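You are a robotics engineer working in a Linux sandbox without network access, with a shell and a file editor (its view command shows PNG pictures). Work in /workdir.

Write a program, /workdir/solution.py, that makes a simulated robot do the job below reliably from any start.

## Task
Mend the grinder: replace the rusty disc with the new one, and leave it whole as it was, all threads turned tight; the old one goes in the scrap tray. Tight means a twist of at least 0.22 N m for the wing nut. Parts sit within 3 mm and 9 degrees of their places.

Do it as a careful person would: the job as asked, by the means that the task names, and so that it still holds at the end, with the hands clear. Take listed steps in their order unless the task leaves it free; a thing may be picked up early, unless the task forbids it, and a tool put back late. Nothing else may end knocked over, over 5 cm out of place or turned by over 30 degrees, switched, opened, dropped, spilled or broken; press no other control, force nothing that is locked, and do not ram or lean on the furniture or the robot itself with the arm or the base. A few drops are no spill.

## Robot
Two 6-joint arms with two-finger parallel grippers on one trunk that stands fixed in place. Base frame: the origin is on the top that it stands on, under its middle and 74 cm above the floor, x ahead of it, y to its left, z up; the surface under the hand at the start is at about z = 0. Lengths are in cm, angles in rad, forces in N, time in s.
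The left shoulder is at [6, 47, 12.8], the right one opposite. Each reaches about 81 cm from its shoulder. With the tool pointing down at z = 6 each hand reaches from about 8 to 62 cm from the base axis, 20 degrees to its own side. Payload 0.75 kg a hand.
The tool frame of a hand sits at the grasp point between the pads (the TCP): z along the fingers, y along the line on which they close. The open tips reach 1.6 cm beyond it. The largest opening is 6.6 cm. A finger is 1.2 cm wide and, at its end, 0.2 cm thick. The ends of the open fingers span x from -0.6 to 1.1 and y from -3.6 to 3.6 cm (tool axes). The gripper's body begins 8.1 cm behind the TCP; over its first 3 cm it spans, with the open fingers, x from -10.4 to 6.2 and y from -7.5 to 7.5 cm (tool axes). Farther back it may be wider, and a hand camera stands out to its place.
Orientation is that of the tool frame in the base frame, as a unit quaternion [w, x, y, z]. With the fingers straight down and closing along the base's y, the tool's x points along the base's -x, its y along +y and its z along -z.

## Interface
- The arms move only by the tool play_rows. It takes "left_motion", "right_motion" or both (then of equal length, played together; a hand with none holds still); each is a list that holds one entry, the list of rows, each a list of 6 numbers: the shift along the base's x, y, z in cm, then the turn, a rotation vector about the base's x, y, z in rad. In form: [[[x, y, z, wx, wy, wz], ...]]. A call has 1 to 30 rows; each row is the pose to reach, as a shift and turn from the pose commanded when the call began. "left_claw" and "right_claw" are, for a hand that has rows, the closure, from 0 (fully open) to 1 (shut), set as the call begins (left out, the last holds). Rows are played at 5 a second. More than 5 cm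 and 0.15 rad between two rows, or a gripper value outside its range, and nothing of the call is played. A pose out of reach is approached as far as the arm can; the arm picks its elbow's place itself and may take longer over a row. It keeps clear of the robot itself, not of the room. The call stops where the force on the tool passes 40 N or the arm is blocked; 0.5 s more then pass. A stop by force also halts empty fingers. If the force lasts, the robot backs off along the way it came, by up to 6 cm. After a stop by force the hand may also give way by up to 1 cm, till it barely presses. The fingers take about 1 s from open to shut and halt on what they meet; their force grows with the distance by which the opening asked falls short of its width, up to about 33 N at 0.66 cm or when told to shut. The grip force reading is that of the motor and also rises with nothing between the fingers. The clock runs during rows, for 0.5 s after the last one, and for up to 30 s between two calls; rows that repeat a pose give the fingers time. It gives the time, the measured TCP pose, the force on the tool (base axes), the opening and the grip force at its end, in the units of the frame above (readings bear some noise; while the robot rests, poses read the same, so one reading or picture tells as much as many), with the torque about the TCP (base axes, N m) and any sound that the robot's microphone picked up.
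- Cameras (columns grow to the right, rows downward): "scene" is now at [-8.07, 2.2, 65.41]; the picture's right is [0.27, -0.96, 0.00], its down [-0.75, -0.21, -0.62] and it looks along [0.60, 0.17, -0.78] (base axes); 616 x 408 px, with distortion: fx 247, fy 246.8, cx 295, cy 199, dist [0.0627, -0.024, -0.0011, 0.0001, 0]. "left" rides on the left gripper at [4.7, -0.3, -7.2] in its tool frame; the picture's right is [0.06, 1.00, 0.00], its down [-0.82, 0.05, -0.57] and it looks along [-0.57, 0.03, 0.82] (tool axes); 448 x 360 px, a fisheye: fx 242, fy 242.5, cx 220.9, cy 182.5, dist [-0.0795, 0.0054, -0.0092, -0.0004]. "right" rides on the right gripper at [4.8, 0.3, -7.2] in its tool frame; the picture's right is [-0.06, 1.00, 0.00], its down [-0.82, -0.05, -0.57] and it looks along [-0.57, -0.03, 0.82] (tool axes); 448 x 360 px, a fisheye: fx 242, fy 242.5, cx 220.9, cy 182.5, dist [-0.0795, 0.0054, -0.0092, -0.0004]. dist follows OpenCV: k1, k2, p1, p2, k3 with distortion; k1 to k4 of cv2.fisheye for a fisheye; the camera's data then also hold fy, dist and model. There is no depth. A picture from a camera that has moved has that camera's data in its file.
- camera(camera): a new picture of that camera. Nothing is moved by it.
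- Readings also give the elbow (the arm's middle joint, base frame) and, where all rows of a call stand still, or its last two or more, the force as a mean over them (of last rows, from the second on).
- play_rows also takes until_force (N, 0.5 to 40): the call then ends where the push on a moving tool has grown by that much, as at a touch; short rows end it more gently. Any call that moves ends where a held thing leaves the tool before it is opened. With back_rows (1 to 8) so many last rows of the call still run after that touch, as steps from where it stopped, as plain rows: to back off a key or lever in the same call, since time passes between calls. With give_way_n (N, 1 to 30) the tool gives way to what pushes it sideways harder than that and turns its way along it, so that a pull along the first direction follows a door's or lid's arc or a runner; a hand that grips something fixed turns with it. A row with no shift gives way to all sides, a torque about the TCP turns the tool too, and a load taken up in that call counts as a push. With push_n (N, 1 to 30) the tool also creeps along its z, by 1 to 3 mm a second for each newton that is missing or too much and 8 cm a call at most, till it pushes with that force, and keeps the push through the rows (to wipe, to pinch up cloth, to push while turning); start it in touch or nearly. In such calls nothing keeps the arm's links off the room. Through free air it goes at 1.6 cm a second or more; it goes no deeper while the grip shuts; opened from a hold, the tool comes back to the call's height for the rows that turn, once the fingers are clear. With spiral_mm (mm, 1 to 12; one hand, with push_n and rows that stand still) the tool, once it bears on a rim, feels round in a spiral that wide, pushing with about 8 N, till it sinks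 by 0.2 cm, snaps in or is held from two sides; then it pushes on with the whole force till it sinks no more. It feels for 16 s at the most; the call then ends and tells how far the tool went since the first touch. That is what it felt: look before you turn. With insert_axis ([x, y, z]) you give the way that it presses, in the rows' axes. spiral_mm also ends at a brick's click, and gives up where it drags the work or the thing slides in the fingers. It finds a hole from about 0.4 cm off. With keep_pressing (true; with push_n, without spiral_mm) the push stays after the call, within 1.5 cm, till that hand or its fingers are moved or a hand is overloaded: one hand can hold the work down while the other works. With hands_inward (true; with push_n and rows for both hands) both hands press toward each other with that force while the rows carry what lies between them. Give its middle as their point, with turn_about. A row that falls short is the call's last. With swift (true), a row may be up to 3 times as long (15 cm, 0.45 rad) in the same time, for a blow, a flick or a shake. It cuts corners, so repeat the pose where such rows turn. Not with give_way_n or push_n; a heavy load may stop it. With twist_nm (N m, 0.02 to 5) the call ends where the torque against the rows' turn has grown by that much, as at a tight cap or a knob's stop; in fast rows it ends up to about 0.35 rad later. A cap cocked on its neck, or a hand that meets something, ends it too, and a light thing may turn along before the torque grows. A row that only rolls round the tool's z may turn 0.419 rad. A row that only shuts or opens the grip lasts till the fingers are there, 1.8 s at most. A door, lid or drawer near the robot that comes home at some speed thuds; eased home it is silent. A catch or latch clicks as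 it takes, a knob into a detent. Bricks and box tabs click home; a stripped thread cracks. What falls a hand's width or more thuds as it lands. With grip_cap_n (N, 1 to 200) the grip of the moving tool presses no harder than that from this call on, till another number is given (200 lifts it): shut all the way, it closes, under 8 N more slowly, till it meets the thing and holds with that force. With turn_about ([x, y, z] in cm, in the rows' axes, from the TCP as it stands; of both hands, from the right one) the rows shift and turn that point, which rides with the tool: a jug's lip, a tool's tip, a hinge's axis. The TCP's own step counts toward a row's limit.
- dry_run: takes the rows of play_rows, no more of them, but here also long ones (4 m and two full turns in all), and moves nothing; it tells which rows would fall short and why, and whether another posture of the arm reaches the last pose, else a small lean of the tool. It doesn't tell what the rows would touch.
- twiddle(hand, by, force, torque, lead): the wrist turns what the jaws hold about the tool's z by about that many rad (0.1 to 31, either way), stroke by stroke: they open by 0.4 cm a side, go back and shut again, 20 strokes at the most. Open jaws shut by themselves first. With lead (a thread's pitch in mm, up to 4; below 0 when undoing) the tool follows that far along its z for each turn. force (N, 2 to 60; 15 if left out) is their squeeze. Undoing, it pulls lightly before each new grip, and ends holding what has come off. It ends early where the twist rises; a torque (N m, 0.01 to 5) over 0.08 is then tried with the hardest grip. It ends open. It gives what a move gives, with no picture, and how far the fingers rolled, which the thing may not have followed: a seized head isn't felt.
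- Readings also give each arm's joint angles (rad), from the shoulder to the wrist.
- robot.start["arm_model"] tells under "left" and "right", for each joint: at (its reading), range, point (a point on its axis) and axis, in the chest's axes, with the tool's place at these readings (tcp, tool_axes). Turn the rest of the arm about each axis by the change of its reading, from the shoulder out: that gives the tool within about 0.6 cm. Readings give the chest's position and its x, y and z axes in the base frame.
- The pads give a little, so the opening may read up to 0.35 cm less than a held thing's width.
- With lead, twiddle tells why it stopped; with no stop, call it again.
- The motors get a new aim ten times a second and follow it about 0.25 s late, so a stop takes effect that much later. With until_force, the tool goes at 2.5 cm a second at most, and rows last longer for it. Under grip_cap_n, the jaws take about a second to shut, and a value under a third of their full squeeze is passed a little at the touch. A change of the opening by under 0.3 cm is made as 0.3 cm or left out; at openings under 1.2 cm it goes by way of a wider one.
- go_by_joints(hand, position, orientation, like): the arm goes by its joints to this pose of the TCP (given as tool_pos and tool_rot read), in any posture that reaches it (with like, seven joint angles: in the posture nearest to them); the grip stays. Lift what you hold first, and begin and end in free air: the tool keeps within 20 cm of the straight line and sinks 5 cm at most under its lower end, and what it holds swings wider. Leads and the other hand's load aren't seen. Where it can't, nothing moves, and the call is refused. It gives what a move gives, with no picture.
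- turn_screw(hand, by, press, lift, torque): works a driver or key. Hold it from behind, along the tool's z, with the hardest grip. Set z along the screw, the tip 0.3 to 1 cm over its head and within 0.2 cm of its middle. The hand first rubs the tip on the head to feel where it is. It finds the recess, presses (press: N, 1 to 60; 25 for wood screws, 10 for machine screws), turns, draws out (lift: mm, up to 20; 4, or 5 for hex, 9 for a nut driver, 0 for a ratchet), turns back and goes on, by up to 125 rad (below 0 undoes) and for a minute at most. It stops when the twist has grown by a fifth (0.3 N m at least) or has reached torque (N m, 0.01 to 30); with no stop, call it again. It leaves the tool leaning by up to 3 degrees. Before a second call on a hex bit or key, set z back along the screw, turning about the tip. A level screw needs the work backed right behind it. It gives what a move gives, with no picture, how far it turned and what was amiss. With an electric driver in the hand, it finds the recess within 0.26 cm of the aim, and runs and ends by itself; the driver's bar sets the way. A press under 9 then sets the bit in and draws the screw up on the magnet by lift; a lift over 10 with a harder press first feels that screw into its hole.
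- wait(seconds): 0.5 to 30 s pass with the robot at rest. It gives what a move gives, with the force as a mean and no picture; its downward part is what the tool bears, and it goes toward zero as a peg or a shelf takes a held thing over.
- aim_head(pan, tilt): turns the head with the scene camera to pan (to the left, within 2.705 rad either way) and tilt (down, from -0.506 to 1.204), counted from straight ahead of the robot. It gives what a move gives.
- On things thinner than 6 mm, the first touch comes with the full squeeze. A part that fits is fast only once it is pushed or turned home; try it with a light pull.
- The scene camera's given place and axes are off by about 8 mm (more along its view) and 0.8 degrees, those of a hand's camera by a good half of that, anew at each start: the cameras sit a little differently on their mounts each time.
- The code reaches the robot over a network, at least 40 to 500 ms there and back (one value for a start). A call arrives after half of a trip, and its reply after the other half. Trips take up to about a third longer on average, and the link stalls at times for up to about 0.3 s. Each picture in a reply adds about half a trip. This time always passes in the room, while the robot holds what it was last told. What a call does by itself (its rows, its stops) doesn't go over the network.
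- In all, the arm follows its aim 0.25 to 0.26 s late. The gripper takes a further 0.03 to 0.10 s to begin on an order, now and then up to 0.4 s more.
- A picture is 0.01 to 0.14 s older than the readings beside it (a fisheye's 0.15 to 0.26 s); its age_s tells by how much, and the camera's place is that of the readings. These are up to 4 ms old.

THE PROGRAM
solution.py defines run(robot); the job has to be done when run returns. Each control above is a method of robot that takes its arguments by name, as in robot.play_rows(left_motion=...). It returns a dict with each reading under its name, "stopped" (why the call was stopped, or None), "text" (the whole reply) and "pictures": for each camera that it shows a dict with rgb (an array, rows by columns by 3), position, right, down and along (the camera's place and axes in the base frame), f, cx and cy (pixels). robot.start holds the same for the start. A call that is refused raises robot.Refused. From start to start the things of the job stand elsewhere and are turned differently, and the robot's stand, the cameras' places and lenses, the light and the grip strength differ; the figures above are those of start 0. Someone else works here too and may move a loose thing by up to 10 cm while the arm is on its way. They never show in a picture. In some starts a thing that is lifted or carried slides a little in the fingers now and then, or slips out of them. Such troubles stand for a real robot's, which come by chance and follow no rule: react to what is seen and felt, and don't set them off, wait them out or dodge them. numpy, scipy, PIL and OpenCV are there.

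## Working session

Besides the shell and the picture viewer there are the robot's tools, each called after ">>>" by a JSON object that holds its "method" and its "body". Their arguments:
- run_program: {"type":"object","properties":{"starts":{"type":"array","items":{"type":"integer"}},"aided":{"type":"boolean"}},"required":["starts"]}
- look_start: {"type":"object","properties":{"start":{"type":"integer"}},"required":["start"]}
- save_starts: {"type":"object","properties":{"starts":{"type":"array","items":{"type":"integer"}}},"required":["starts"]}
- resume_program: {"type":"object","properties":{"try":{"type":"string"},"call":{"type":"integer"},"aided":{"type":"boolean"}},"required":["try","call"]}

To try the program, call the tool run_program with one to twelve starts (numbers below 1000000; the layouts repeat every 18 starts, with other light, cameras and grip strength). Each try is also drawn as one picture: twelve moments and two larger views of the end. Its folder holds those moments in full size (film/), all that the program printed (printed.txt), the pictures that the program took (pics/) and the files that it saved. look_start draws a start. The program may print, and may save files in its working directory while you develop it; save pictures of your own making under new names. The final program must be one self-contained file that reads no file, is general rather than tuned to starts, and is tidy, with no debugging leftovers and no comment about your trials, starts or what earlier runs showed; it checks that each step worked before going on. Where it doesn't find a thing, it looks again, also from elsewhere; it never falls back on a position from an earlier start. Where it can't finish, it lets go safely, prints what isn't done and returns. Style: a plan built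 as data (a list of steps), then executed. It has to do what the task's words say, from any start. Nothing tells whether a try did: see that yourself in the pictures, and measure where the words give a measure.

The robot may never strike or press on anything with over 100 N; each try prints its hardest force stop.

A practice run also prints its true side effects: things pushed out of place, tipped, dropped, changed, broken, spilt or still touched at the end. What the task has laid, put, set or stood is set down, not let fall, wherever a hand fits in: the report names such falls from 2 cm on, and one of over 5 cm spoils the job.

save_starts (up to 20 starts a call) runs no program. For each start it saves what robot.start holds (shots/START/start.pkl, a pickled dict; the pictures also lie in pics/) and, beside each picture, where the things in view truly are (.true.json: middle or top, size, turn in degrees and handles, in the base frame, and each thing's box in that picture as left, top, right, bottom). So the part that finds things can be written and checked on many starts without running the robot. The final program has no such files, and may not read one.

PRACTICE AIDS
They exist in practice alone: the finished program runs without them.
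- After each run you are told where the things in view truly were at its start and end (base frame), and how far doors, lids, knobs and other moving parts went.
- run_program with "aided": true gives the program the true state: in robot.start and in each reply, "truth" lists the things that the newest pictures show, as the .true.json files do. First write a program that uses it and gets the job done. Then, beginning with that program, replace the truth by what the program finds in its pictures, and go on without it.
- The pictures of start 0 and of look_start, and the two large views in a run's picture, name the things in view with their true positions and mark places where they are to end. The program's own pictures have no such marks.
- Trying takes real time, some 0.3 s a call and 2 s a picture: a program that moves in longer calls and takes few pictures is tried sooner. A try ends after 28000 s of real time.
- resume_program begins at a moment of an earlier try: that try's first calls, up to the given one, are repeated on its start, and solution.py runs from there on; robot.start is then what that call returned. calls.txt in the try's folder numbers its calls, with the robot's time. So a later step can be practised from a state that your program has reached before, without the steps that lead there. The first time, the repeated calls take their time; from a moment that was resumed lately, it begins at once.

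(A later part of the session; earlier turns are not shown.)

```bash
cd /workdir && cat src/e_job.py
```

```text
# ---------------------------------------------------------------- the things of the job

HOVER = 8                       # distance from which the hand looks at a thing
PITCH, THREAD = 0.1, 0.6
TIGHT = 0.33                    # N m, well over the 0.22 that are asked for, since the reading holds some friction
WRIST = 2.85                    # how far the wrist is wound either way
LAG = 0.35                      # how far a nut turns in the jaws till its wings bear on the fingers
PECKS = (0, 0), (0, 0), (0.12, 0), (-0.12, 0), (0, 0.12), (0, -0.12)
YAWS = 0, 0.8, -0.8, 1.6, -1.6, 2.4, -2.4, 3.0
LEANS = 0, 0.3, -0.3, 0.5, -0.5, 0.62, -0.62, 0.7, -0.7, 0.8, -0.8, 0.88, -0.88, 1.1, -1.1
FULL_LEANS = 0.7, -0.88             # how far the hand can lean over the table, toward its motor and toward its camera
LEDGES = 3.07, 12.6, 14.6, 16.3     # heights at which a dropped part may come to lie on the grinder
TUMBLED = spread(0.8, 0.8, 0.6, 0.15, 0.15, 0.15)
PAD = np.array([0.3, 0, TIP - 0.5])     # the point of the tool with which it pinches
OTHER = {"left": "right", "right": "left"}


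def hand(p, yaw, pitch=0.0, roll=0.0):
    return pose(p) @ spin(yaw) @ pose(R=rot([roll, pitch, 0])) @ DOWN


def tool_for(place, hold, yaw, period=0):
    """The tool's pose that has a part at a place, turned about it by whole periods to head nearest to yaw."""
    turn = wrap(yaw - heading(place @ inv(hold)))
    return place @ spin(round(turn / period) * period if period else turn) @ inv(hold)


class Thing:
    """Something to be found. A turn by period leaves it the same; patch is its colour, height and area.

    Its lies are the poses in which it rests on a level: upright, or toppled by one of the given turns."""

    def __init__(self, name, shape, period, patch, spacing, topples=(), tilt=0.02, least=GOOD):
        self.name, self.shape, self.period, self.patch = name, shape, period, patch
        self.spacing, self.least = spacing, least
        self.flat = spread(0.6, 0.6, 0.4, tilt, tilt, 0.15)
        self.lies = [pose()] + [shape.resting(rot(turn)) for turn in topples]
        self.place, self.visited = None, []                 # visited: where it was looked for since it was last held

    def returns(self):
        """How often the search has come back to the place that it is at."""
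        return sum(apart(T, self.visited[-1]) < 4 for T in self.visited[:-1])

    def bar(self):
        """The least score that shows it: a fainter outline will do at a place that the search keeps coming back to."""
        return self.least * (1 - 0.07 * min(self.returns(), 3))

    def fit_at(self, view, spot, cov, lie=pose(), *effort):
        return search(view, self.shape, inv(view.T) @ spot @ lie, about(lie, cov), self.spacing, *effort)

    def best_fit(self, view, spot, cov, lie=pose()):
        """Its pose in a picture when it lies so near a spot, however it is turned there."""
        turns = np.arange(0, 2 * PI if lean(lie) else self.period or 0.1, 0.3)
        return max((self.fit_at(view, spot @ spin(turn), cov, lie, 2500, 2) for turn in turns), key=Fit.merit)

    def recognise(self, view, spots, body):
        """The fit that best shows it outside a body, with its spot, its lie and their spread; None if none does.

        Only if it rests on no level is it taken to lean on something."""
        found = []
        for cov in (self.flat, TUMBLED):
            for lie, spot in itertools.product(self.lies, spots):
                spot = levelled(view.T @ self.best_fit(view, spot, cov, lie).T @ inv(lie), spot[2, 3])
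                fit = self.fit_at(view, spot, cov, lie)
                outside = body.clearance(apply(up(0.4) @ view.T @ fit.T, self.shape.points())) > -0.3
                if outside and fit.is_good(self.bar() + fit.luck()) and fit.strain < 12:
                    found.append((fit, spot, lie, cov))
                    if self.is_plain(fit, lie, cov):
                        return found[-1]
            if found:
                return max(found, key=lambda entry: entry[0].merit())
        return None

    def is_plain(self, fit, lie, cov):
        return cov is self.flat and not lean(lie) and fit.is_good(self.least + fit.luck() + 0.1)


class Part(Thing):
    """A part of the grinder, which meets its shaft or stud at the height entry over its seat.

    The jaws close on its width, their tips so high over its foot and its axis so far ahead in the tool.
    Where that cannot be done, they make do with one of the pinches: a point, a direction and a width."""

    def __init__(self, name, side, looks, pinches, seat, entry, width, tips, ahead, seated=True):
        super().__init__(name, *looks)
        self.side, self.pinches, self.seat, self.entry, self.seated = side, pinches, seat, entry, seated
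        self.width = self.span = width                      # span: the width by which it is now held
        self.grasp = inv(spin(PI / 2) @ pose((ahead, 0, tips + TIP)) @ DOWN)
        self.threaded = self.shape is NUT
        self.opening = 5.0 if self.threaded else width + 1.8
        self.rest = THREAD if self.threaded else 0.0        # how high over its seat it rests unscrewed
        self.rise = 0.0                                     # how high over its seat it now is on the thread
        self.arm = self.seen = None                         # the arm that holds it, and its pose before that camera
        self.askew, self.pecks = False, itertools.cycle(PECKS)

    def hold(self):
        """Its pose in the tool that holds it."""
        return self.arm.camera_mount() @ self.seen

    def carried(self):
        return self.arm.tool() @ self.hold()

    def has_slipped(self):
        return self.arm.reading("opening") < 0.65 * self.span

    def is_astray(self):
        """Whether it is a nut in the hand that does not reach its stud."""
        return self.threaded and self.arm.side != self.side

    def comes_to_lie(self, place):
        self.arm, self.place, self.askew = None, place, False

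    def proper_grips(self, T):
        """Poses of the tool that take it as it has to be held when it lies at T."""
        grips = [tool_for(T, self.grasp, yaw, self.period) for yaw in YAWS] if lean(T) < 0.4 else []
        return sorted(grips, key=lambda grip: abs(heading(grip)))

    def makeshift_grips(self, T):
        """Other poses of the tool with the width that they close on; first those that best help to right it."""
        grips, level = [], apply(T, self.shape.ends)[..., 2].min()
        for point, direction, width in self.pinches:
            x, y, z = T[:3, :3] @ direction
            for yaw, pitch in itertools.product((math.atan2(-x, y), math.atan2(x, -y)) if abs(z) < 0.45 else (), LEANS):
                grip = hand(apply(T, point), yaw, pitch) @ pose(-PAD)
                grip = up(max(0, level + 0.1 - apply(grip, [(-0.1, 0, TIP), (0.75, 0, TIP)])[:, 2].min())) @ grip
                righting = lean(inv(grip) @ T) * (abs(T[2, 2]) < 0.7)
                grips.append((0.4 * abs(pitch) + 0.05 * (abs(yaw) + norm(point)) - righting, grip, width))
        return [entry[1:] for entry in sorted(grips, key=lambda entry: entry[0])]

    def pushes(self, T, way):
        """Poses of the shut hand with its tips just behind the part, the upright ones first."""
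        points = apply(T, self.shape.points())
        offsets = points - points.mean(0)
        behind = (offsets @ way)[np.abs(np.cross(offsets, way)[:, 2]) < 1].min() - 0.8
        tips = *(points.mean(0) + behind * way)[:2], points[:, 2].min() + 0.45
        return (hand(tips, yaw, pitch) @ pose(-PAD - 0.5 * Z) for pitch in LEANS for yaw in YAWS)

    def lean_wanted(self):
        """The hand's lean that rights it, or failing that, the one by which it is best taken up anew; 0 if upright."""
        def left_over(pitch):
            return lean(hand((0, 0, 0), 0, pitch) @ self.hold())
        righting, opposite = sorted(FULL_LEANS, key=left_over)
        return 0 if left_over(0) < 0.5 else righting if left_over(righting) < 0.6 else opposite

    def settings(self, spot):
        """Its poses on a spot, held as it is: upright, then ever more askew with the hand heading as the spot does."""
        hold = self.hold()
        leaning = [(hand((0, 0, 0), 0, pitch, roll) @ hold)[:3, :3] for pitch in LEANS for roll in LEANS[:11]]
        askew = sorted(map(self.shape.resting, leaning), key=lambda T: lean(T) + 0.4 * apply(T, Z)[2])
        for choice in ([pose()], askew * self.askew):
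            for yaw, T in itertools.product(YAWS, choice):
                yield spot @ spin(yaw - heading(T @ inv(hold))) @ T


def all_parts():
    def across(height, width):
        return [(Z * height, direction, width) for direction in ring(1, 0, 12)[:6]]
    new = (DISC, PI / 2, (STEEL, 1.3, 55), 0.008, (), 0.12), across(1.5, 2.7)
    rusty = (DISC, PI / 2, (RUST, 0.7, 55), 0.008, (), 0.12, 0.27), across(1.5, 2.7)
    collar = (COLLAR, 0, (BRASS, 1, 4.5), 0.006, [X * PI / 2]), across(0.5, 2.6) + [(Z * 0.5, Z, 1.0)]
    by_bar = [((0, y, 0.5), *way) for y in (2.5, -2.5, 5.2, -5.2) for way in ((X, 2.15), (Z, 1.0))]
    yoke = (YOKE, PI, (RED, 1, 30), 0.008, [Y * PI / 2, Y * PI, X * 2.85]), [(Z * 2.3, Y, 2.0)] + by_bar
    nut = (NUT, PI, (STEEL, 1, 1.5), 0.005, [Y * PI / 2, Y * 2, Y * PI]), [(Z * 0.6, X, 1.25), (Z * 1.3, Y, 3.4)]
    return [Part("new disc", "right", *new, up(12.2), 2.9, 2.7, 1.05, 0.3, seated=False),
            Part("rusty disc", "left", *rusty, up(12.2), 2.9, 2.7, 1.05, 0.3),
            Part("brass collar", "right", *collar, up(14.2), 0.9, 2.6, 0.35, 0.3),
            Part("red yoke", "left", *yoke, up(15.3), 1.9, 2.15, 0.3, 0.3),
            Part("left nut", "left", *nut, pose((0, STUD_Y, 16.3)), 0.9, 1.25, 0.33, 0.05),
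            Part("right nut", "right", *nut, pose((0, -STUD_Y, 16.3)), 0.9, 1.25, 0.33, 0.05)]


class Job:
    """The steps of the plan. Each starts from whatever state it finds, so it can be tried again."""

    def __init__(self, robot):
        self.link, self.belief = Link(robot), Belief()
        self.arms = {side: Arm(self.link, self.belief, side) for side in ("left", "right")}
        self.parts = {part.name: part for part in all_parts()}
        self.tray = Thing("scrap tray", TRAY, PI / 2, (GREEN, 1.2, 225), 0.01)
        self.leaflets, self.room = Shape(), np.zeros(GRID.shape[:2])
        self.out = set(self.arms)
        self.grinder_known = self.grinder_lost = False

    def grinder(self):
        return self.belief.place("grinder")

    def grinder_shape(self):
        seated = [(part.shape, up(part.rise) @ part.seat) for part in self.parts.values() if part.seated]
        return Shape.joined([(FRAME, pose())] + seated)

    def body(self):
        return Shape.joined([(self.grinder_shape(), self.grinder())])

    def obstacles(self, sought=None):
        """The grinder, the robot and the leaflets; beside a sought part, also the other parts that lie about."""
        lying = [(part.shape, part.place) for part in self.parts.values()
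                 if sought not in (None, part) and part.place is not None]
        return Shape.joined([(shape, pose()) for shape in (self.body(), ROBOT, self.leaflets)] + lying)

    def seat(self, part, height=0.0):
        return self.grinder() @ up(part.rise + height) @ part.seat

    def side_on(self, arm):
        """The heading at which the hand's camera looks along the yoke from the arm's own side."""
        return heading(self.grinder()) - arm.sign * PI / 2

    def load_of(self, arm):
        return next((part for part in self.parts.values() if part.arm is arm), None)

    # ------------------------------------------------------------ getting about

    def without_parts(self, room):
        """A map of the room on the table, less what the parts laid down take up."""
        for part in self.parts.values():
            if part.place is not None:
                room = np.minimum(room, np.linalg.norm(GRID - part.place[:2, 3], axis=2) - 2)
        return room

    def space(self, arm, opening=None, sought=None):
        """The room for the hand as it now is, or for the empty hand at some opening."""
        part = None if opening else self.load_of(arm)
        load = apply(part.hold(), part.shape.points()) if part else np.zeros((0, 3))
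        points = np.vstack([hand_points(opening or arm.reading("opening")), load])
        return Space(arm, points, self.obstacles(sought), self.without_parts(self.room))

    def travel(self, arm, goal, within=None):
        for T in self.space(arm).route(goal):
            arm.move(T)
        arm.move(goal, within)

    def park(self, side):
        if side in self.out:
            self.travel(self.arms[side], hand((21, 36 * self.arms[side].sign, 26), 0))
            self.out.discard(side)

    def use(self, side):
        """The arm of that side, with the other one out of its way."""
        self.park(OTHER[side])
        self.out.add(side)
        return self.arms[side]

    def withdraw(self):
        for side in self.arms:
            self.park(side)

    # ------------------------------------------------------------ looking

    def scene(self):
        return View(self.link.call("camera", camera="scene")["pictures"]["scene"])

    def grinder_in(self, view, guesses, cov):
        shape = self.grinder_shape()
        fits = [search(view, shape, inv(view.T) @ T, cov, 0.008) for T in guesses]
        return max(fits, key=Fit.merit, default=Fit(pose(), cov))

    def find_grinder(self):
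        """Finds it with the scene camera, by its red yoke or near where it was last seen."""
        self.withdraw()
        around = [pose((x, y, 0)) @ self.grinder() for x in range(-9, 10, 3) for y in range(-9, 10, 3)]
        for pan, tilt in ((0, 1.0), (0.5, 0.9), (-0.5, 0.9), (0, 0.7)):
            self.link.call("aim_head", pan=pan, tilt=tilt)
            view = self.scene()
            by_yoke = [T @ spin(turn) for T in patches(view, RED, 16, 30) for turn in (0, PI)]
            fit = self.grinder_in(view, around if self.grinder_known else by_yoke, spread(1, 1, 0.8, 0.015, 0.015, 0.1))
            if fit.is_good():
                self.belief.expect("grinder", levelled(view.T @ fit.T, 0), spread(1.3, 1.3, 0.1, 0.002, 0.002, 0.03))
                self.grinder_known, self.grinder_lost, self.leaflets = True, False, Shape()
                view = self.overview()
                self.leaflets, self.room = leaflets(view), room_on_table(view)
                return
        raise Trouble("the grinder is nowhere to be seen")

    def calibrate(self, side):
        """Learns how the arm and its camera truly stand from three views of the grinder."""
        arm, good = self.use(side), 0
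        arm.grip(FULL_OPENING)
        for x, y, z, yaw in ((-3.8, 3, 25, 0), (-0.8, 7, 24, -1.4), (-1.8, 6, 22.5, 0.6)):
            arm.move(arm.within_reach(self.grinder() @ hand((x, y * arm.sign, z), yaw * arm.sign)))
            view = arm.look()
            good += arm.check_mount(view) & self.sight_grinder(view)
< truncated lines 283-476 >
...nts, others = apply(up(0.4) @ place, part.shape.points()), self.obstacles(part)
        ways = [way for way in ring(1, 0, 12) if all(others.clearance(points + step * way) > 0 for step in (1, 3, 5))]
        ways.sort(key=lambda way: -abs(apply(inv(self.grinder()), place[:3, 3] + 3 * way)[1]))
        for way, space in itertools.product(ways, [self.space(arm, 0.1, part) for arm in arms]):
            for T in part.pushes(place, way):
                if space.lets_pass([up(2.5) @ T, T, pose(6 * way) @ T]):
                    arm = self.use(space.arm.side)
                    arm.grip(0)
                    self.travel(arm, up(2.5) @ T, 0.15)
                    for goal in (T, pose(6 * way) @ T):
                        arm.glide(goal, 0.4, free=False, until_force=12)
                    part.place = pose(5 * way) @ part.place
                    return

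    def pick_up(self, part):
        arms = [self.arms[part.side], self.arms[OTHER[part.side]]]
        self.find(part, arms)
        first = self.belief.place("thing")
        arm, grip, opening, span = self.choose_grip(arms, part, first)

        def goal(height):
            followed = self.belief.place("thing") @ inv(first) @ grip
            if span:
                followed = pose(apply(followed, PAD) - apply(grip, PAD)) @ grip
            return up(height) @ followed
        self.use(arm.side).grip(opening)
        self.travel(arm, goal(3))
        for height, within in ((1.2, 0.15), (0, 0.1)):
            if not self.belief.sight(self.look_about(arm), "thing", part.shape, part.spacing, part.bar()):
                raise Trouble(f"the {part.name} is no longer where it was")
            arm.move(goal(height), within, 0.5, until_force=20)
        self.take(arm, part, self.belief.place("thing"), span)

    def regrip(self, arm, part, back):
        """Opens the jaws round a nut, winds the wrist back well over the yoke, and comes down to the nut again."""
        def goal(height):
            return tool_for(self.seat(part, height), part.grasp, heading(arm.tool()))
        arm.grip(part.opening)
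        arm.move(goal(max(0.5 - part.rise, 0)), 0.25, 0.5)
        if arm.roll(back, twist_nm=0.25):
            raise Trouble(f"the open jaws met something by the {part.name}")
        arm.move(goal(0), 0.14, 0.5, (0.7, 0.7, 1, 3, 3, 0))

    def unscrew(self, part):
        arm = self.reach_for(part, heading(self.grinder()) - PI / 2)
        if arm.wound() + PI > WRIST:
            self.regrip(arm, part, -PI)
        for _ in range(24):
            self.pinch(arm, part)
            if arm.roll(PI, twist_nm=0.55):
                raise Trouble(f"the {part.name} does not turn")
            part.rise = min(part.rise + PITCH / 2, THREAD)
            if part.rise > THREAD - 0.01 and arm.comes_free():
                self.take(arm, part, arm.tool() @ part.grasp @ spin(-LAG))
                return
            self.regrip(arm, part, -PI)
        raise Trouble(f"the {part.name} does not come off")

    # ------------------------------------------------------------ putting down

    def bare_spots(self, part, room, sign):
        """Points on one side of the grinder with bare table enough for a part, the near and roomy ones first."""
        room, points = self.without_parts(room), GRID[::4, ::4].reshape(-1, 2)
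        if part.shape is YOKE:
            room = cv2.erode(room, np.ones((round(13 / CELL), 1), np.uint8))
        room, away = room[::4, ::4].ravel() - 3 * (part.shape is DISC), points - self.grinder()[:2, 3]
        order = np.argsort(np.linalg.norm(away, axis=1) - 4 * np.minimum(room, 5))
        return points[order[((room > 2.5) & (away[:, 1] * sign > 0) & (points[:, 0] > 8) & (away[:, 0] < 14))[order]]]

    def free_spot(self, arm, part):
        """A bare spot where the hand can set the part down and take it up again, headed for the lean that it wants.

        If the arm now hides them all, the first picture of the table has to do."""
        sign, needs, yaws = (-arm.sign, any, YAWS) if part.is_astray() else (arm.sign, all, (0, 0.5, -0.5))
        upright, pitch = [(yaw, 0) for yaw in yaws], part.lean_wanted()
        leaning = [[(yaw, pitch), (yaw, 0)] + upright for yaw in YAWS if pitch and not part.is_astray()]
        rooms, space = (np.minimum(self.room, room_on_table(self.overview())), self.room), self.space(arm, part.opening)
        for room, stances in (*itertools.product(rooms, leaning), *itertools.product(rooms, [upright])):
            for point in self.bare_spots(part, room, sign):
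                if needs(space.admits(hand((*point, 2.4), *stance), 1) for stance in stances):
                    return pose((*point, 0)) @ spin(stances[0][0])
        raise Trouble(f"there is no room to lay the {part.name} down")

    def let_go(self, part):
        """Takes the weight off the hand, opens the jaws and draws back; gives a picture from there."""
        arm, place = part.arm, part.carried()
        arm.bear(0)
        arm.grip(part.span + 1.2 if part.askew else part.opening)
        part.comes_to_lie(place)
        arm.move(arm.tool() @ up(-3.5), speed=1)
        return arm.look()

    def set_down(self, part, spot):
        """Rests the part on a spot, as near upright as its hold allows, and sees that it lies upright."""
        arm = part.arm
        for _ in range(3):
            hold, space = part.hold(), self.space(arm, part.span + 1.2)
            rest = next((T for T in part.settings(spot) if space.admits(T @ inv(hold))), None)
            if rest is None:
                raise Trouble(f"the hand has no room to set the {part.name} down")
            self.travel(arm, up(2) @ rest @ inv(hold))
            self.look(arm)
            if matches(hold, part.hold(), 0.8, 0.8, 0.1):
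                break
        if not arm.glide(up(-3.5) @ arm.tool(), 0.25, free=False, until_force=5)["stopped"]:
            raise Trouble(f"the {part.name} did not meet the level it was to rest on")
        view = self.let_go(part)
        part.place = levelled(part.place, spot[2, 3])
        fit = search(view, part.shape, inv(view.T) @ part.place, part.flat, part.spacing)
        if not (fit.is_good(part.least) and matches(part.place, view.T @ fit.T, 1.5, 0.8, 0.12)):
            raise Trouble(f"the {part.name} does not lie as it was put")
        part.place = levelled(view.T @ fit.T, spot[2, 3])

    def lay_aside(self, name):
        part = self.parts[name]
        self.set_down(part, self.free_spot(self.grab(part), part))

    def scrap(self, name):
        part = self.parts[name]
        self.find(self.tray, [self.fetch(part)])
        self.set_down(part, pose((*self.tray.place[:2, 3], 0.4)))

    def check_scrap(self, name):
        """Makes sure that the part lies in the tray: from afar, and from near if that leaves a doubt."""
        part, arm = self.parts[name], self.arms[self.parts[name].side]
        if part.arm is None:
            self.withdraw()
            view = self.overview()
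            if any(apart(A, B) < 2.5 for A in patches(view, *part.patch) for B in patches(view, *self.tray.patch)):
                return
            self.find(self.tray, [arm])
            self.find(part, [arm])
        if part.arm or apart(part.place, self.tray.place) > 3:
            self.scrap(name)
            raise Trouble(f"the {part.name} had to be put in the tray again")

    # ------------------------------------------------------------ putting back

    def bring_over(self, part, yaw, period):
        """Lines the part up over its shaft or stud and eases it on, with a new aim whenever it catches."""
        arm = part.arm
        weights = (1, 1, 0.2, 2.5, 2.5, STUD_Y if part.shape is YOKE else 1)

        def goal(height, aside=(0, 0)):
            return pose((*aside, 0)) @ tool_for(self.seat(part, height), part.hold(), yaw, period)

        def line_up(height, within, aside=(0, 0)):
            self.check_grinder(self.look(arm))
            if part.askew:
                raise Trouble(f"the {part.name} has shifted in the jaws")
            arm.move(goal(part.entry + height, aside), speed=0.5)
            arm.move(goal(part.entry + height, aside), within, 0.5, weights)

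        def sinks_to(height, aside):
            if arm.glide(goal(height, aside), 0.2, free=False)["stopped"]:
                raise Trouble(f"the {part.name} was stopped on its way down: {self.link.last['stopped']}")
            return (inv(self.seat(part)) @ part.carried())[2, 3] < max(height + 0.55, part.rest + 0.35)
        self.belief.unsettle(0.15)
        self.travel(arm, goal(part.entry + 2.5))
        line_up(1.0, 0.2)
        for aside in itertools.islice(part.pecks, len(PECKS)):
            line_up(0.4, 0.06, aside)
            heights = *np.arange(part.entry - 0.9, part.rest - 0.2, -1), part.rest - 0.5
            if all(sinks_to(height, aside) for height in heights):
                self.check_grinder(self.look(arm))
                if matches(self.seat(part, part.rest), part.carried(), 0.25, 0.27, 0.09):
                    return
            arm.glide(up(self.seat(part, part.entry + 1)[2, 3] - part.carried()[2, 3]) @ arm.tool(), 0.4, free=False)
            self.belief.unsettle(0.1)
        raise Trouble(f"the {part.name} does not go down on to its seat")

    def sits_right(self, part, view):
        """Whether the picture shows the part on its seat."""
        others = [(other.shape, up(other.rise) @ other.seat) for other in self.parts.values()
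                  if other.seated and other is not part]
        view.hiding.append((Shape.joined([(FRAME, pose())] + others), inv(view.T) @ self.grinder() @ up(-0.15)))
        seat = inv(view.T) @ self.seat(part)
        fit = search(view, part.shape, seat, spread(0.2, 0.2, 0.4, 0.05, 0.05, 0.08), part.spacing)
        return fit.is_good() and matches(seat, fit.T, 0.25, 0.3, 0.08)

    def fit(self, name):
        part = self.parts[name]
        arm = self.fetch(part)
        self.bring_over(part, self.side_on(arm), part.period)
        view = self.let_go(part)
        view.hiding.append((part.shape, inv(view.T) @ part.place))
        self.check_grinder(view)
        view.hiding.pop()
        if not self.sits_right(part, view):
            raise Trouble(f"the {part.name} does not sit right")
        part.seated, part.place = True, None

    def start_thread(self, part):
        """Sets the nut on its stud with the wrist wound up, gives it nearly a turn and tries it with a pull."""
        arm = self.fetch(part)
        facing_ahead = arm.posture(tool_for(self.seat(part, 2), part.hold(), 0))
        if facing_ahead is None:
            raise Trouble(f"the {arm.side} hand cannot reach the stud of the {part.name}")
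        self.bring_over(part, WRIST - arm.sign * facing_ahead[5], 0)
        arm.bear(0.25)
        arm.roll(-WRIST - arm.wound(), twist_nm=0.2)
        if part.has_slipped() or arm.comes_free():
            raise Trouble(f"the {part.name} did not take the thread")
        part.arm, part.seated, part.rise = None, True, THREAD - PITCH
        self.regrip(arm, part, PI - LAG)
        return arm

    def tighten(self, arm, part):
        """Turns a snug nut on in small steps; gives the twist that the last two of them reached."""
        twists = [0.0, 0.0]
        while min(twists[-2:]) < TIGHT and arm.wound() > -WRIST:
            arm.roll(-0.05)
            if abs(arm.reading("opening") - part.width) > 0.45:
                raise Trouble(f"the jaws slipped off the {part.name}")
            twists.append(arm.reading("ft_torque")[2])
        return min(twists[-2:])

    def screw_on(self, name):
        part, twist = self.parts[name], 0.0
        arm = self.reach_for(part, heading(self.grinder()) + PI / 2) if part.seated else self.start_thread(part)
        for _ in range(24):
            self.pinch(arm, part)
            if twist > 0.15 or arm.roll(-WRIST - arm.wound(), twist_nm=0.15):
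                twist = self.tighten(arm, part)
                if twist >= TIGHT:
                    break
            part.rise = max(part.rise - PITCH / 2, 0)
            self.regrip(arm, part, PI)
        else:
            raise Trouble(f"the {part.name} does not come tight")
        part.rise = 0.0
        arm.grip(part.opening)
        arm.move(up(3.5) @ arm.tool(), speed=1)
        view = arm.look()
        self.check_grinder(view)
        self.check_wings(part, view)
        if not self.sits_right(part, view):
            self.unscrew(part)
            raise Trouble(f"the {part.name} was tight but not down on the yoke")
        print(f"The {part.name} is tight at {twist:.2f} N m.")

    # ------------------------------------------------------------ after a mishap

    def recover(self):
        """Notes what has left the hand, frees the jaws of what is not to be held, and draws the hand up."""
        for side in sorted(self.out):
            arm, part = self.arms[side], self.load_of(self.arms[side])
            if part:
                arm.grip(0)
                if part.has_slipped():
                    below, seat = levelled(part.carried(), 0), self.seat(part, part.rest)
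                    part.comes_to_lie(seat if apart(below, seat) < 3 else below)
            empty = self.load_of(arm) is None
            if empty and arm.reading("finger_force") > 5:
                arm.grip(arm.reading("opening") + 1.5)
            if arm.tool()[2, 3] < CRUISE - 1:
                arm.move(arm.within_reach(arm.tool() @ up(-min(4, CRUISE - arm.tool()[2, 3]))), speed=0.6)
            if empty:
                arm.grip(5)
        self.belief.unsettle(0.3)
        if self.grinder_lost:
            self.find_grinder()

    def empty_hands(self):
        self.grinder_lost = False
        self.recover()
        for part in self.parts.values():
            if part.arm:
                self.lay_aside(part.name)


PLAN = [("find_grinder",), ("calibrate", "left"), ("calibrate", "right"),
        ("lay_aside", "right nut"), ("lay_aside", "left nut"), ("lay_aside", "red yoke"), ("lay_aside", "brass collar"),
        ("scrap", "rusty disc"),
        ("fit", "new disc"), ("fit", "brass collar"), ("fit", "red yoke"),
        ("screw_on", "left nut"), ("screw_on", "right nut"),
        ("check_scrap", "rusty disc"), ("withdraw",)]
GIVING_UP = [("empty_hands",), ("withdraw",)]
ATTEMPTS = 14


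def carry_out(job, step):
    action, *arguments = step
    for attempt in range(ATTEMPTS):
        try:
            if attempt:
                job.recover()
            getattr(job, action)(*arguments)
            return True
        except (Trouble, ValueError) as trouble:
            print(f"{' '.join(step)}: {trouble}")
    return False


def run(robot):
    job = Job(robot)
    for done, step in enumerate(PLAN):
        if not carry_out(job, step):
            for last_step in GIVING_UP:
                carry_out(job, last_step)
            print("Not done:", "; ".join(" ".join(rest) for rest in PLAN[done:]))
            return
    print("The grinder is mended.")
```

```bash
cd /workdir && sed -n 280,480p src/e_job.py
```

```text
            arm.move(arm.within_reach(self.grinder() @ hand((x, y * arm.sign, z), yaw * arm.sign)))
            view = arm.look()
            good += arm.check_mount(view) & self.sight_grinder(view)
        if good < 2:
            self.grinder_lost = True
            raise Trouble(f"the {side} hand's camera does not make out the grinder")

    def sight_grinder(self, view):
        return self.belief.sight(view, "grinder", self.grinder_shape(), 0.012)

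    def check_grinder(self, view):
        if not self.sight_grinder(view):
            self.belief.unsettle(1.0)
            if not self.sight_grinder(view):
                self.grinder_lost = True
                raise Trouble("the grinder is not where it was")

    def overview(self):
        """A picture of the table from the scene camera, put right by the grinder in it."""
        view = self.scene()
        fit = self.grinder_in(view, [self.grinder()], spread(1.2, 1.2, 1, 0.012, 0.012, 0.015))
        if fit.is_good():
            view.T = pose(self.grinder()[:3, 3] - (view.T @ fit.T)[:3, 3]) @ view.T
        view.hiding.append((self.obstacles(), inv(view.T)))
        return view

    def look(self, arm):
        """A picture from the hand, which also tells how its load now lies in the jaws."""
        view, part = arm.look(), self.load_of(arm)
        if part is None:
            return view
        if part.has_slipped():
            raise Trouble(f"the {part.name} has slipped from the jaws")
        fit = search(view, part.shape, part.seen, spread(0.12, 0.12, 0.12, 0.03, 0.03, 0.08), part.spacing)
        if not fit.is_good(part.least + 0.12):
            wide = search(view, part.shape, part.seen, spread(0.4, 0.4, 0.7, 0.15, 0.15, 0.25), part.spacing, 12000, 8)
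            fit = wide if wide.score > fit.score + 0.03 else fit
        if fit.is_good(part.least):
            part.seen = fit.T
        proper = part.span == part.width and matches(part.grasp, part.hold(), 0.6, 0.45, 0.15)
        part.askew = not (proper and fit.is_good(part.least))
        view.hiding.append((part.shape, part.seen))
        return view

    def look_about(self, arm):
        """A picture from the hand in which the grinder only hides things."""
        view = self.look(arm)
        if apart(arm.tool(), self.grinder()) < 14:
            self.sight_grinder(view)
        view.hiding.append((self.obstacles(), inv(view.T) @ up(-0.15)))
        return view

    def spots(self, view, thing):
        """The patches of a thing's colour in a picture, nearest first to where it was."""
        colour, height, area = thing.patch
        last, found = self.grinder() if thing.place is None else thing.place, patches(view, colour, height, area)
        if thing.place is not None and apart(last, self.grinder()) < 16:
            clearance = self.body().clearance
            on_ledges = [up(z) @ T for z in LEDGES for T in patches(view, colour, z + height, area)]
            found += [T for T in on_ledges if clearance(apply(T, [-0.3 * Z])) < 0.3 < clearance(apply(T, [Z]))]
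        others = [part.place for part in self.parts.values()
                  if part is not thing and part.place is not None and part.threaded]
        found = [T for T in found if all(apart(T, other) > 2 for other in others)]
        return sorted(found, key=lambda T: apart(T, last))[:4]

    def leads(self, thing, arms):
        """Places where a loose thing may be: where it was, then patches of its colour in ever more views."""
        if thing.place is not None:
            yield thing.place
            self.withdraw()
        yield from self.spots(self.overview(), thing)
        for arm in arms:
            for x, y, yaw in ((18, 20, 0), (22, 14, -1.6), (38, 12, -2.2), (34, 16, 0), (30, 32, 0)):
                self.travel(self.use(arm.side), hand((x, y * arm.sign, CRUISE), yaw * arm.sign))
                yield from self.spots(self.look_about(arm), thing)

    def viewpoints(self, arms, place):
        """Arms with poses from which their cameras see a place, the near and upright ones first."""
        spaces, around = [self.space(arm) for arm in arms], apply(place, ring(1.2, 0.9, 6))
        for extra, pitch, space, yaw in itertools.product((0, 5, 13), (0, 0.5, -0.5, 0.9, -0.9), spaces, YAWS):
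            T = hand(place[:3, 3], yaw, pitch) @ up(-HOVER - extra)
            if space.obstacles.hides((T @ space.arm.camera_mount())[:3, 3], around).mean() < 0.4 and space.admits(T):
                yield space.arm, T

    def examine(self, thing, arms, place):
        """Looks for a thing about a place, from more sides while in doubt, and makes it the belief's thing.

        Each return to a place begins from another side. Gives the arm that saw it, or None."""
        thing.visited.append(place)
        fit, first = None, thing.returns() % 5
        for side in range(first, first + 3):
            arm, goal = next(itertools.islice(self.viewpoints(arms, place), side, None), (None, None))
            if arm is None:
                return None
            self.travel(self.use(arm.side), goal)
            view = self.look_about(arm)
            if not (fit and self.belief.sight(view, "thing", thing.shape, thing.spacing, thing.bar() + fit.luck())):
                spots = [place] + [T for T in self.spots(view, thing) if apart(T, place) < 12]
                found = thing.recognise(view, spots, self.body())
                if found is None:
                    return None
                fit, place, lie, cov = found
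                self.belief.expect("thing", place @ lie, about(lie, cov))
                if not (self.belief.take_in(view, "thing", fit) and thing.is_plain(fit, lie, cov)):
                    continue
            thing.place = place
            return arm
        return None

    def find(self, thing, arms):
        """Brings the first of the arms that can get there before a loose thing; gives that arm."""
        for place in self.leads(thing, arms):
            arm = self.examine(thing, arms, place)
            if arm:
                return arm
        raise Trouble(f"the {thing.name} is nowhere to be seen")

    # ------------------------------------------------------------ taking

    def grab(self, part):
        """Has the part in a hand, from its seat or from wherever it lies; gives the arm."""
        if part.arm is None:
            if not part.seated:
                self.pick_up(part)
            elif part.threaded:
                self.unscrew(part)
            else:
                self.take(self.reach_for(part, self.side_on(self.arms[part.side])), part, self.seat(part))
        return self.use(part.arm.side)

    def fetch(self, part):
        """Has the part properly in a hand; any other hold only serves to lay it down better."""
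        for _ in range(3):
            arm = self.grab(part)
            if not (part.askew or part.is_astray()):
                return arm
            self.lay_aside(part.name)
        raise Trouble(f"the {part.name} cannot be held properly")

    def reach_for(self, part, yaw):
        """Brings the open jaws round a part on the grinder."""
        arm = self.use(part.side)

        def goal(height):
            return tool_for(self.seat(part, height), part.grasp, yaw, part.period)
        arm.grip(part.opening)
        self.belief.unsettle(0.15)
        self.travel(arm, goal(3))
        view = arm.look()
        self.check_grinder(view)
        if part.threaded:
            self.check_wings(part, view)
        arm.move(goal(1.2), 0.15, 1)
        self.check_grinder(arm.look())
        arm.move(goal(0), 0.12, 0.5)
        return arm

    def check_wings(self, part, view):
        """Notes how a nut stands on its stud, or that it is not there."""
        fit = part.best_fit(view, self.seat(part), spread(0.08, 0.08, 0.2, 0.02, 0.02, 0.15))
        if not fit.is_good():
            part.seated, part.rise = False, 0.0
            part.place = self.seat(part, part.rest)
            raise Trouble(f"the {part.name} is not on its stud")
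        part.seat = part.seat @ spin(heading(inv(self.seat(part)) @ view.T @ fit.T))

    def pinch(self, arm, part, span=None):
        if abs(arm.grip(0) - (span or part.width)) > 0.45:
            raise Trouble(f"the jaws did not close on the {part.name}")

    def take(self, arm, part, place, span=None):
        """Shuts the jaws on a part at a place and lifts it straight up; a makeshift grip has its own span."""
        self.pinch(arm, part, span)
        hold = inv(arm.tool()) @ place
        if span is None:
            hold[1, 3] = 0
        part.arm, part.seen = arm, inv(arm.camera_mount()) @ hold
        part.span, part.askew = span or part.width, span is not None
        part.seated, part.rise, part.place, part.visited = False, 0.0, None, []
        if arm.glide(up(1 if span else part.entry + 1.2) @ arm.tool(), 0.4, free=False, until_force=18)["stopped"]:
            raise Trouble(f"the {part.name} did not come up: {self.link.last['stopped']}")

    def choose_grip(self, arms, part, place):
        """The first grip for which there is room: the arm, its pose, the opening and, if makeshift, the span."""
        grips = [(grip, part.opening, None) for grip in part.proper_grips(place)]
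        grips += [(grip, span + 1.8, span) for grip, span in part.makeshift_grips(place)]
        for arm in arms:
            spaces = {opening: self.space(arm, opening, part) for opening in {entry[1] for entry in grips}}
            for grip, opening, span in grips:
                if spaces[opening].lets_pass([up(3) @ grip, grip]):
                    return arm, grip, opening, span
        self.push_out(arms, part, place)
        raise Trouble(f"the jaws could not get round the {part.name} where it lay")

    def push_out(self, arms, part, place):
        """Pushes a part out of a nook with the shut jaws, as far to the grinder's side as there is room for."""
        points, others = apply(up(0.4) @ place, part.shape.points()), self.obstacles(part)
        ways = [way for way in ring(1, 0, 12) if all(others.clearance(points + step * way) > 0 for step in (1, 3, 5))]
        ways.sort(key=lambda way: -abs(apply(inv(self.grinder()), place[:3, 3] + 3 * way)[1]))
        for way, space in itertools.product(ways, [self.space(arm, 0.1, part) for arm in arms]):
            for T in part.pushes(place, way):
```

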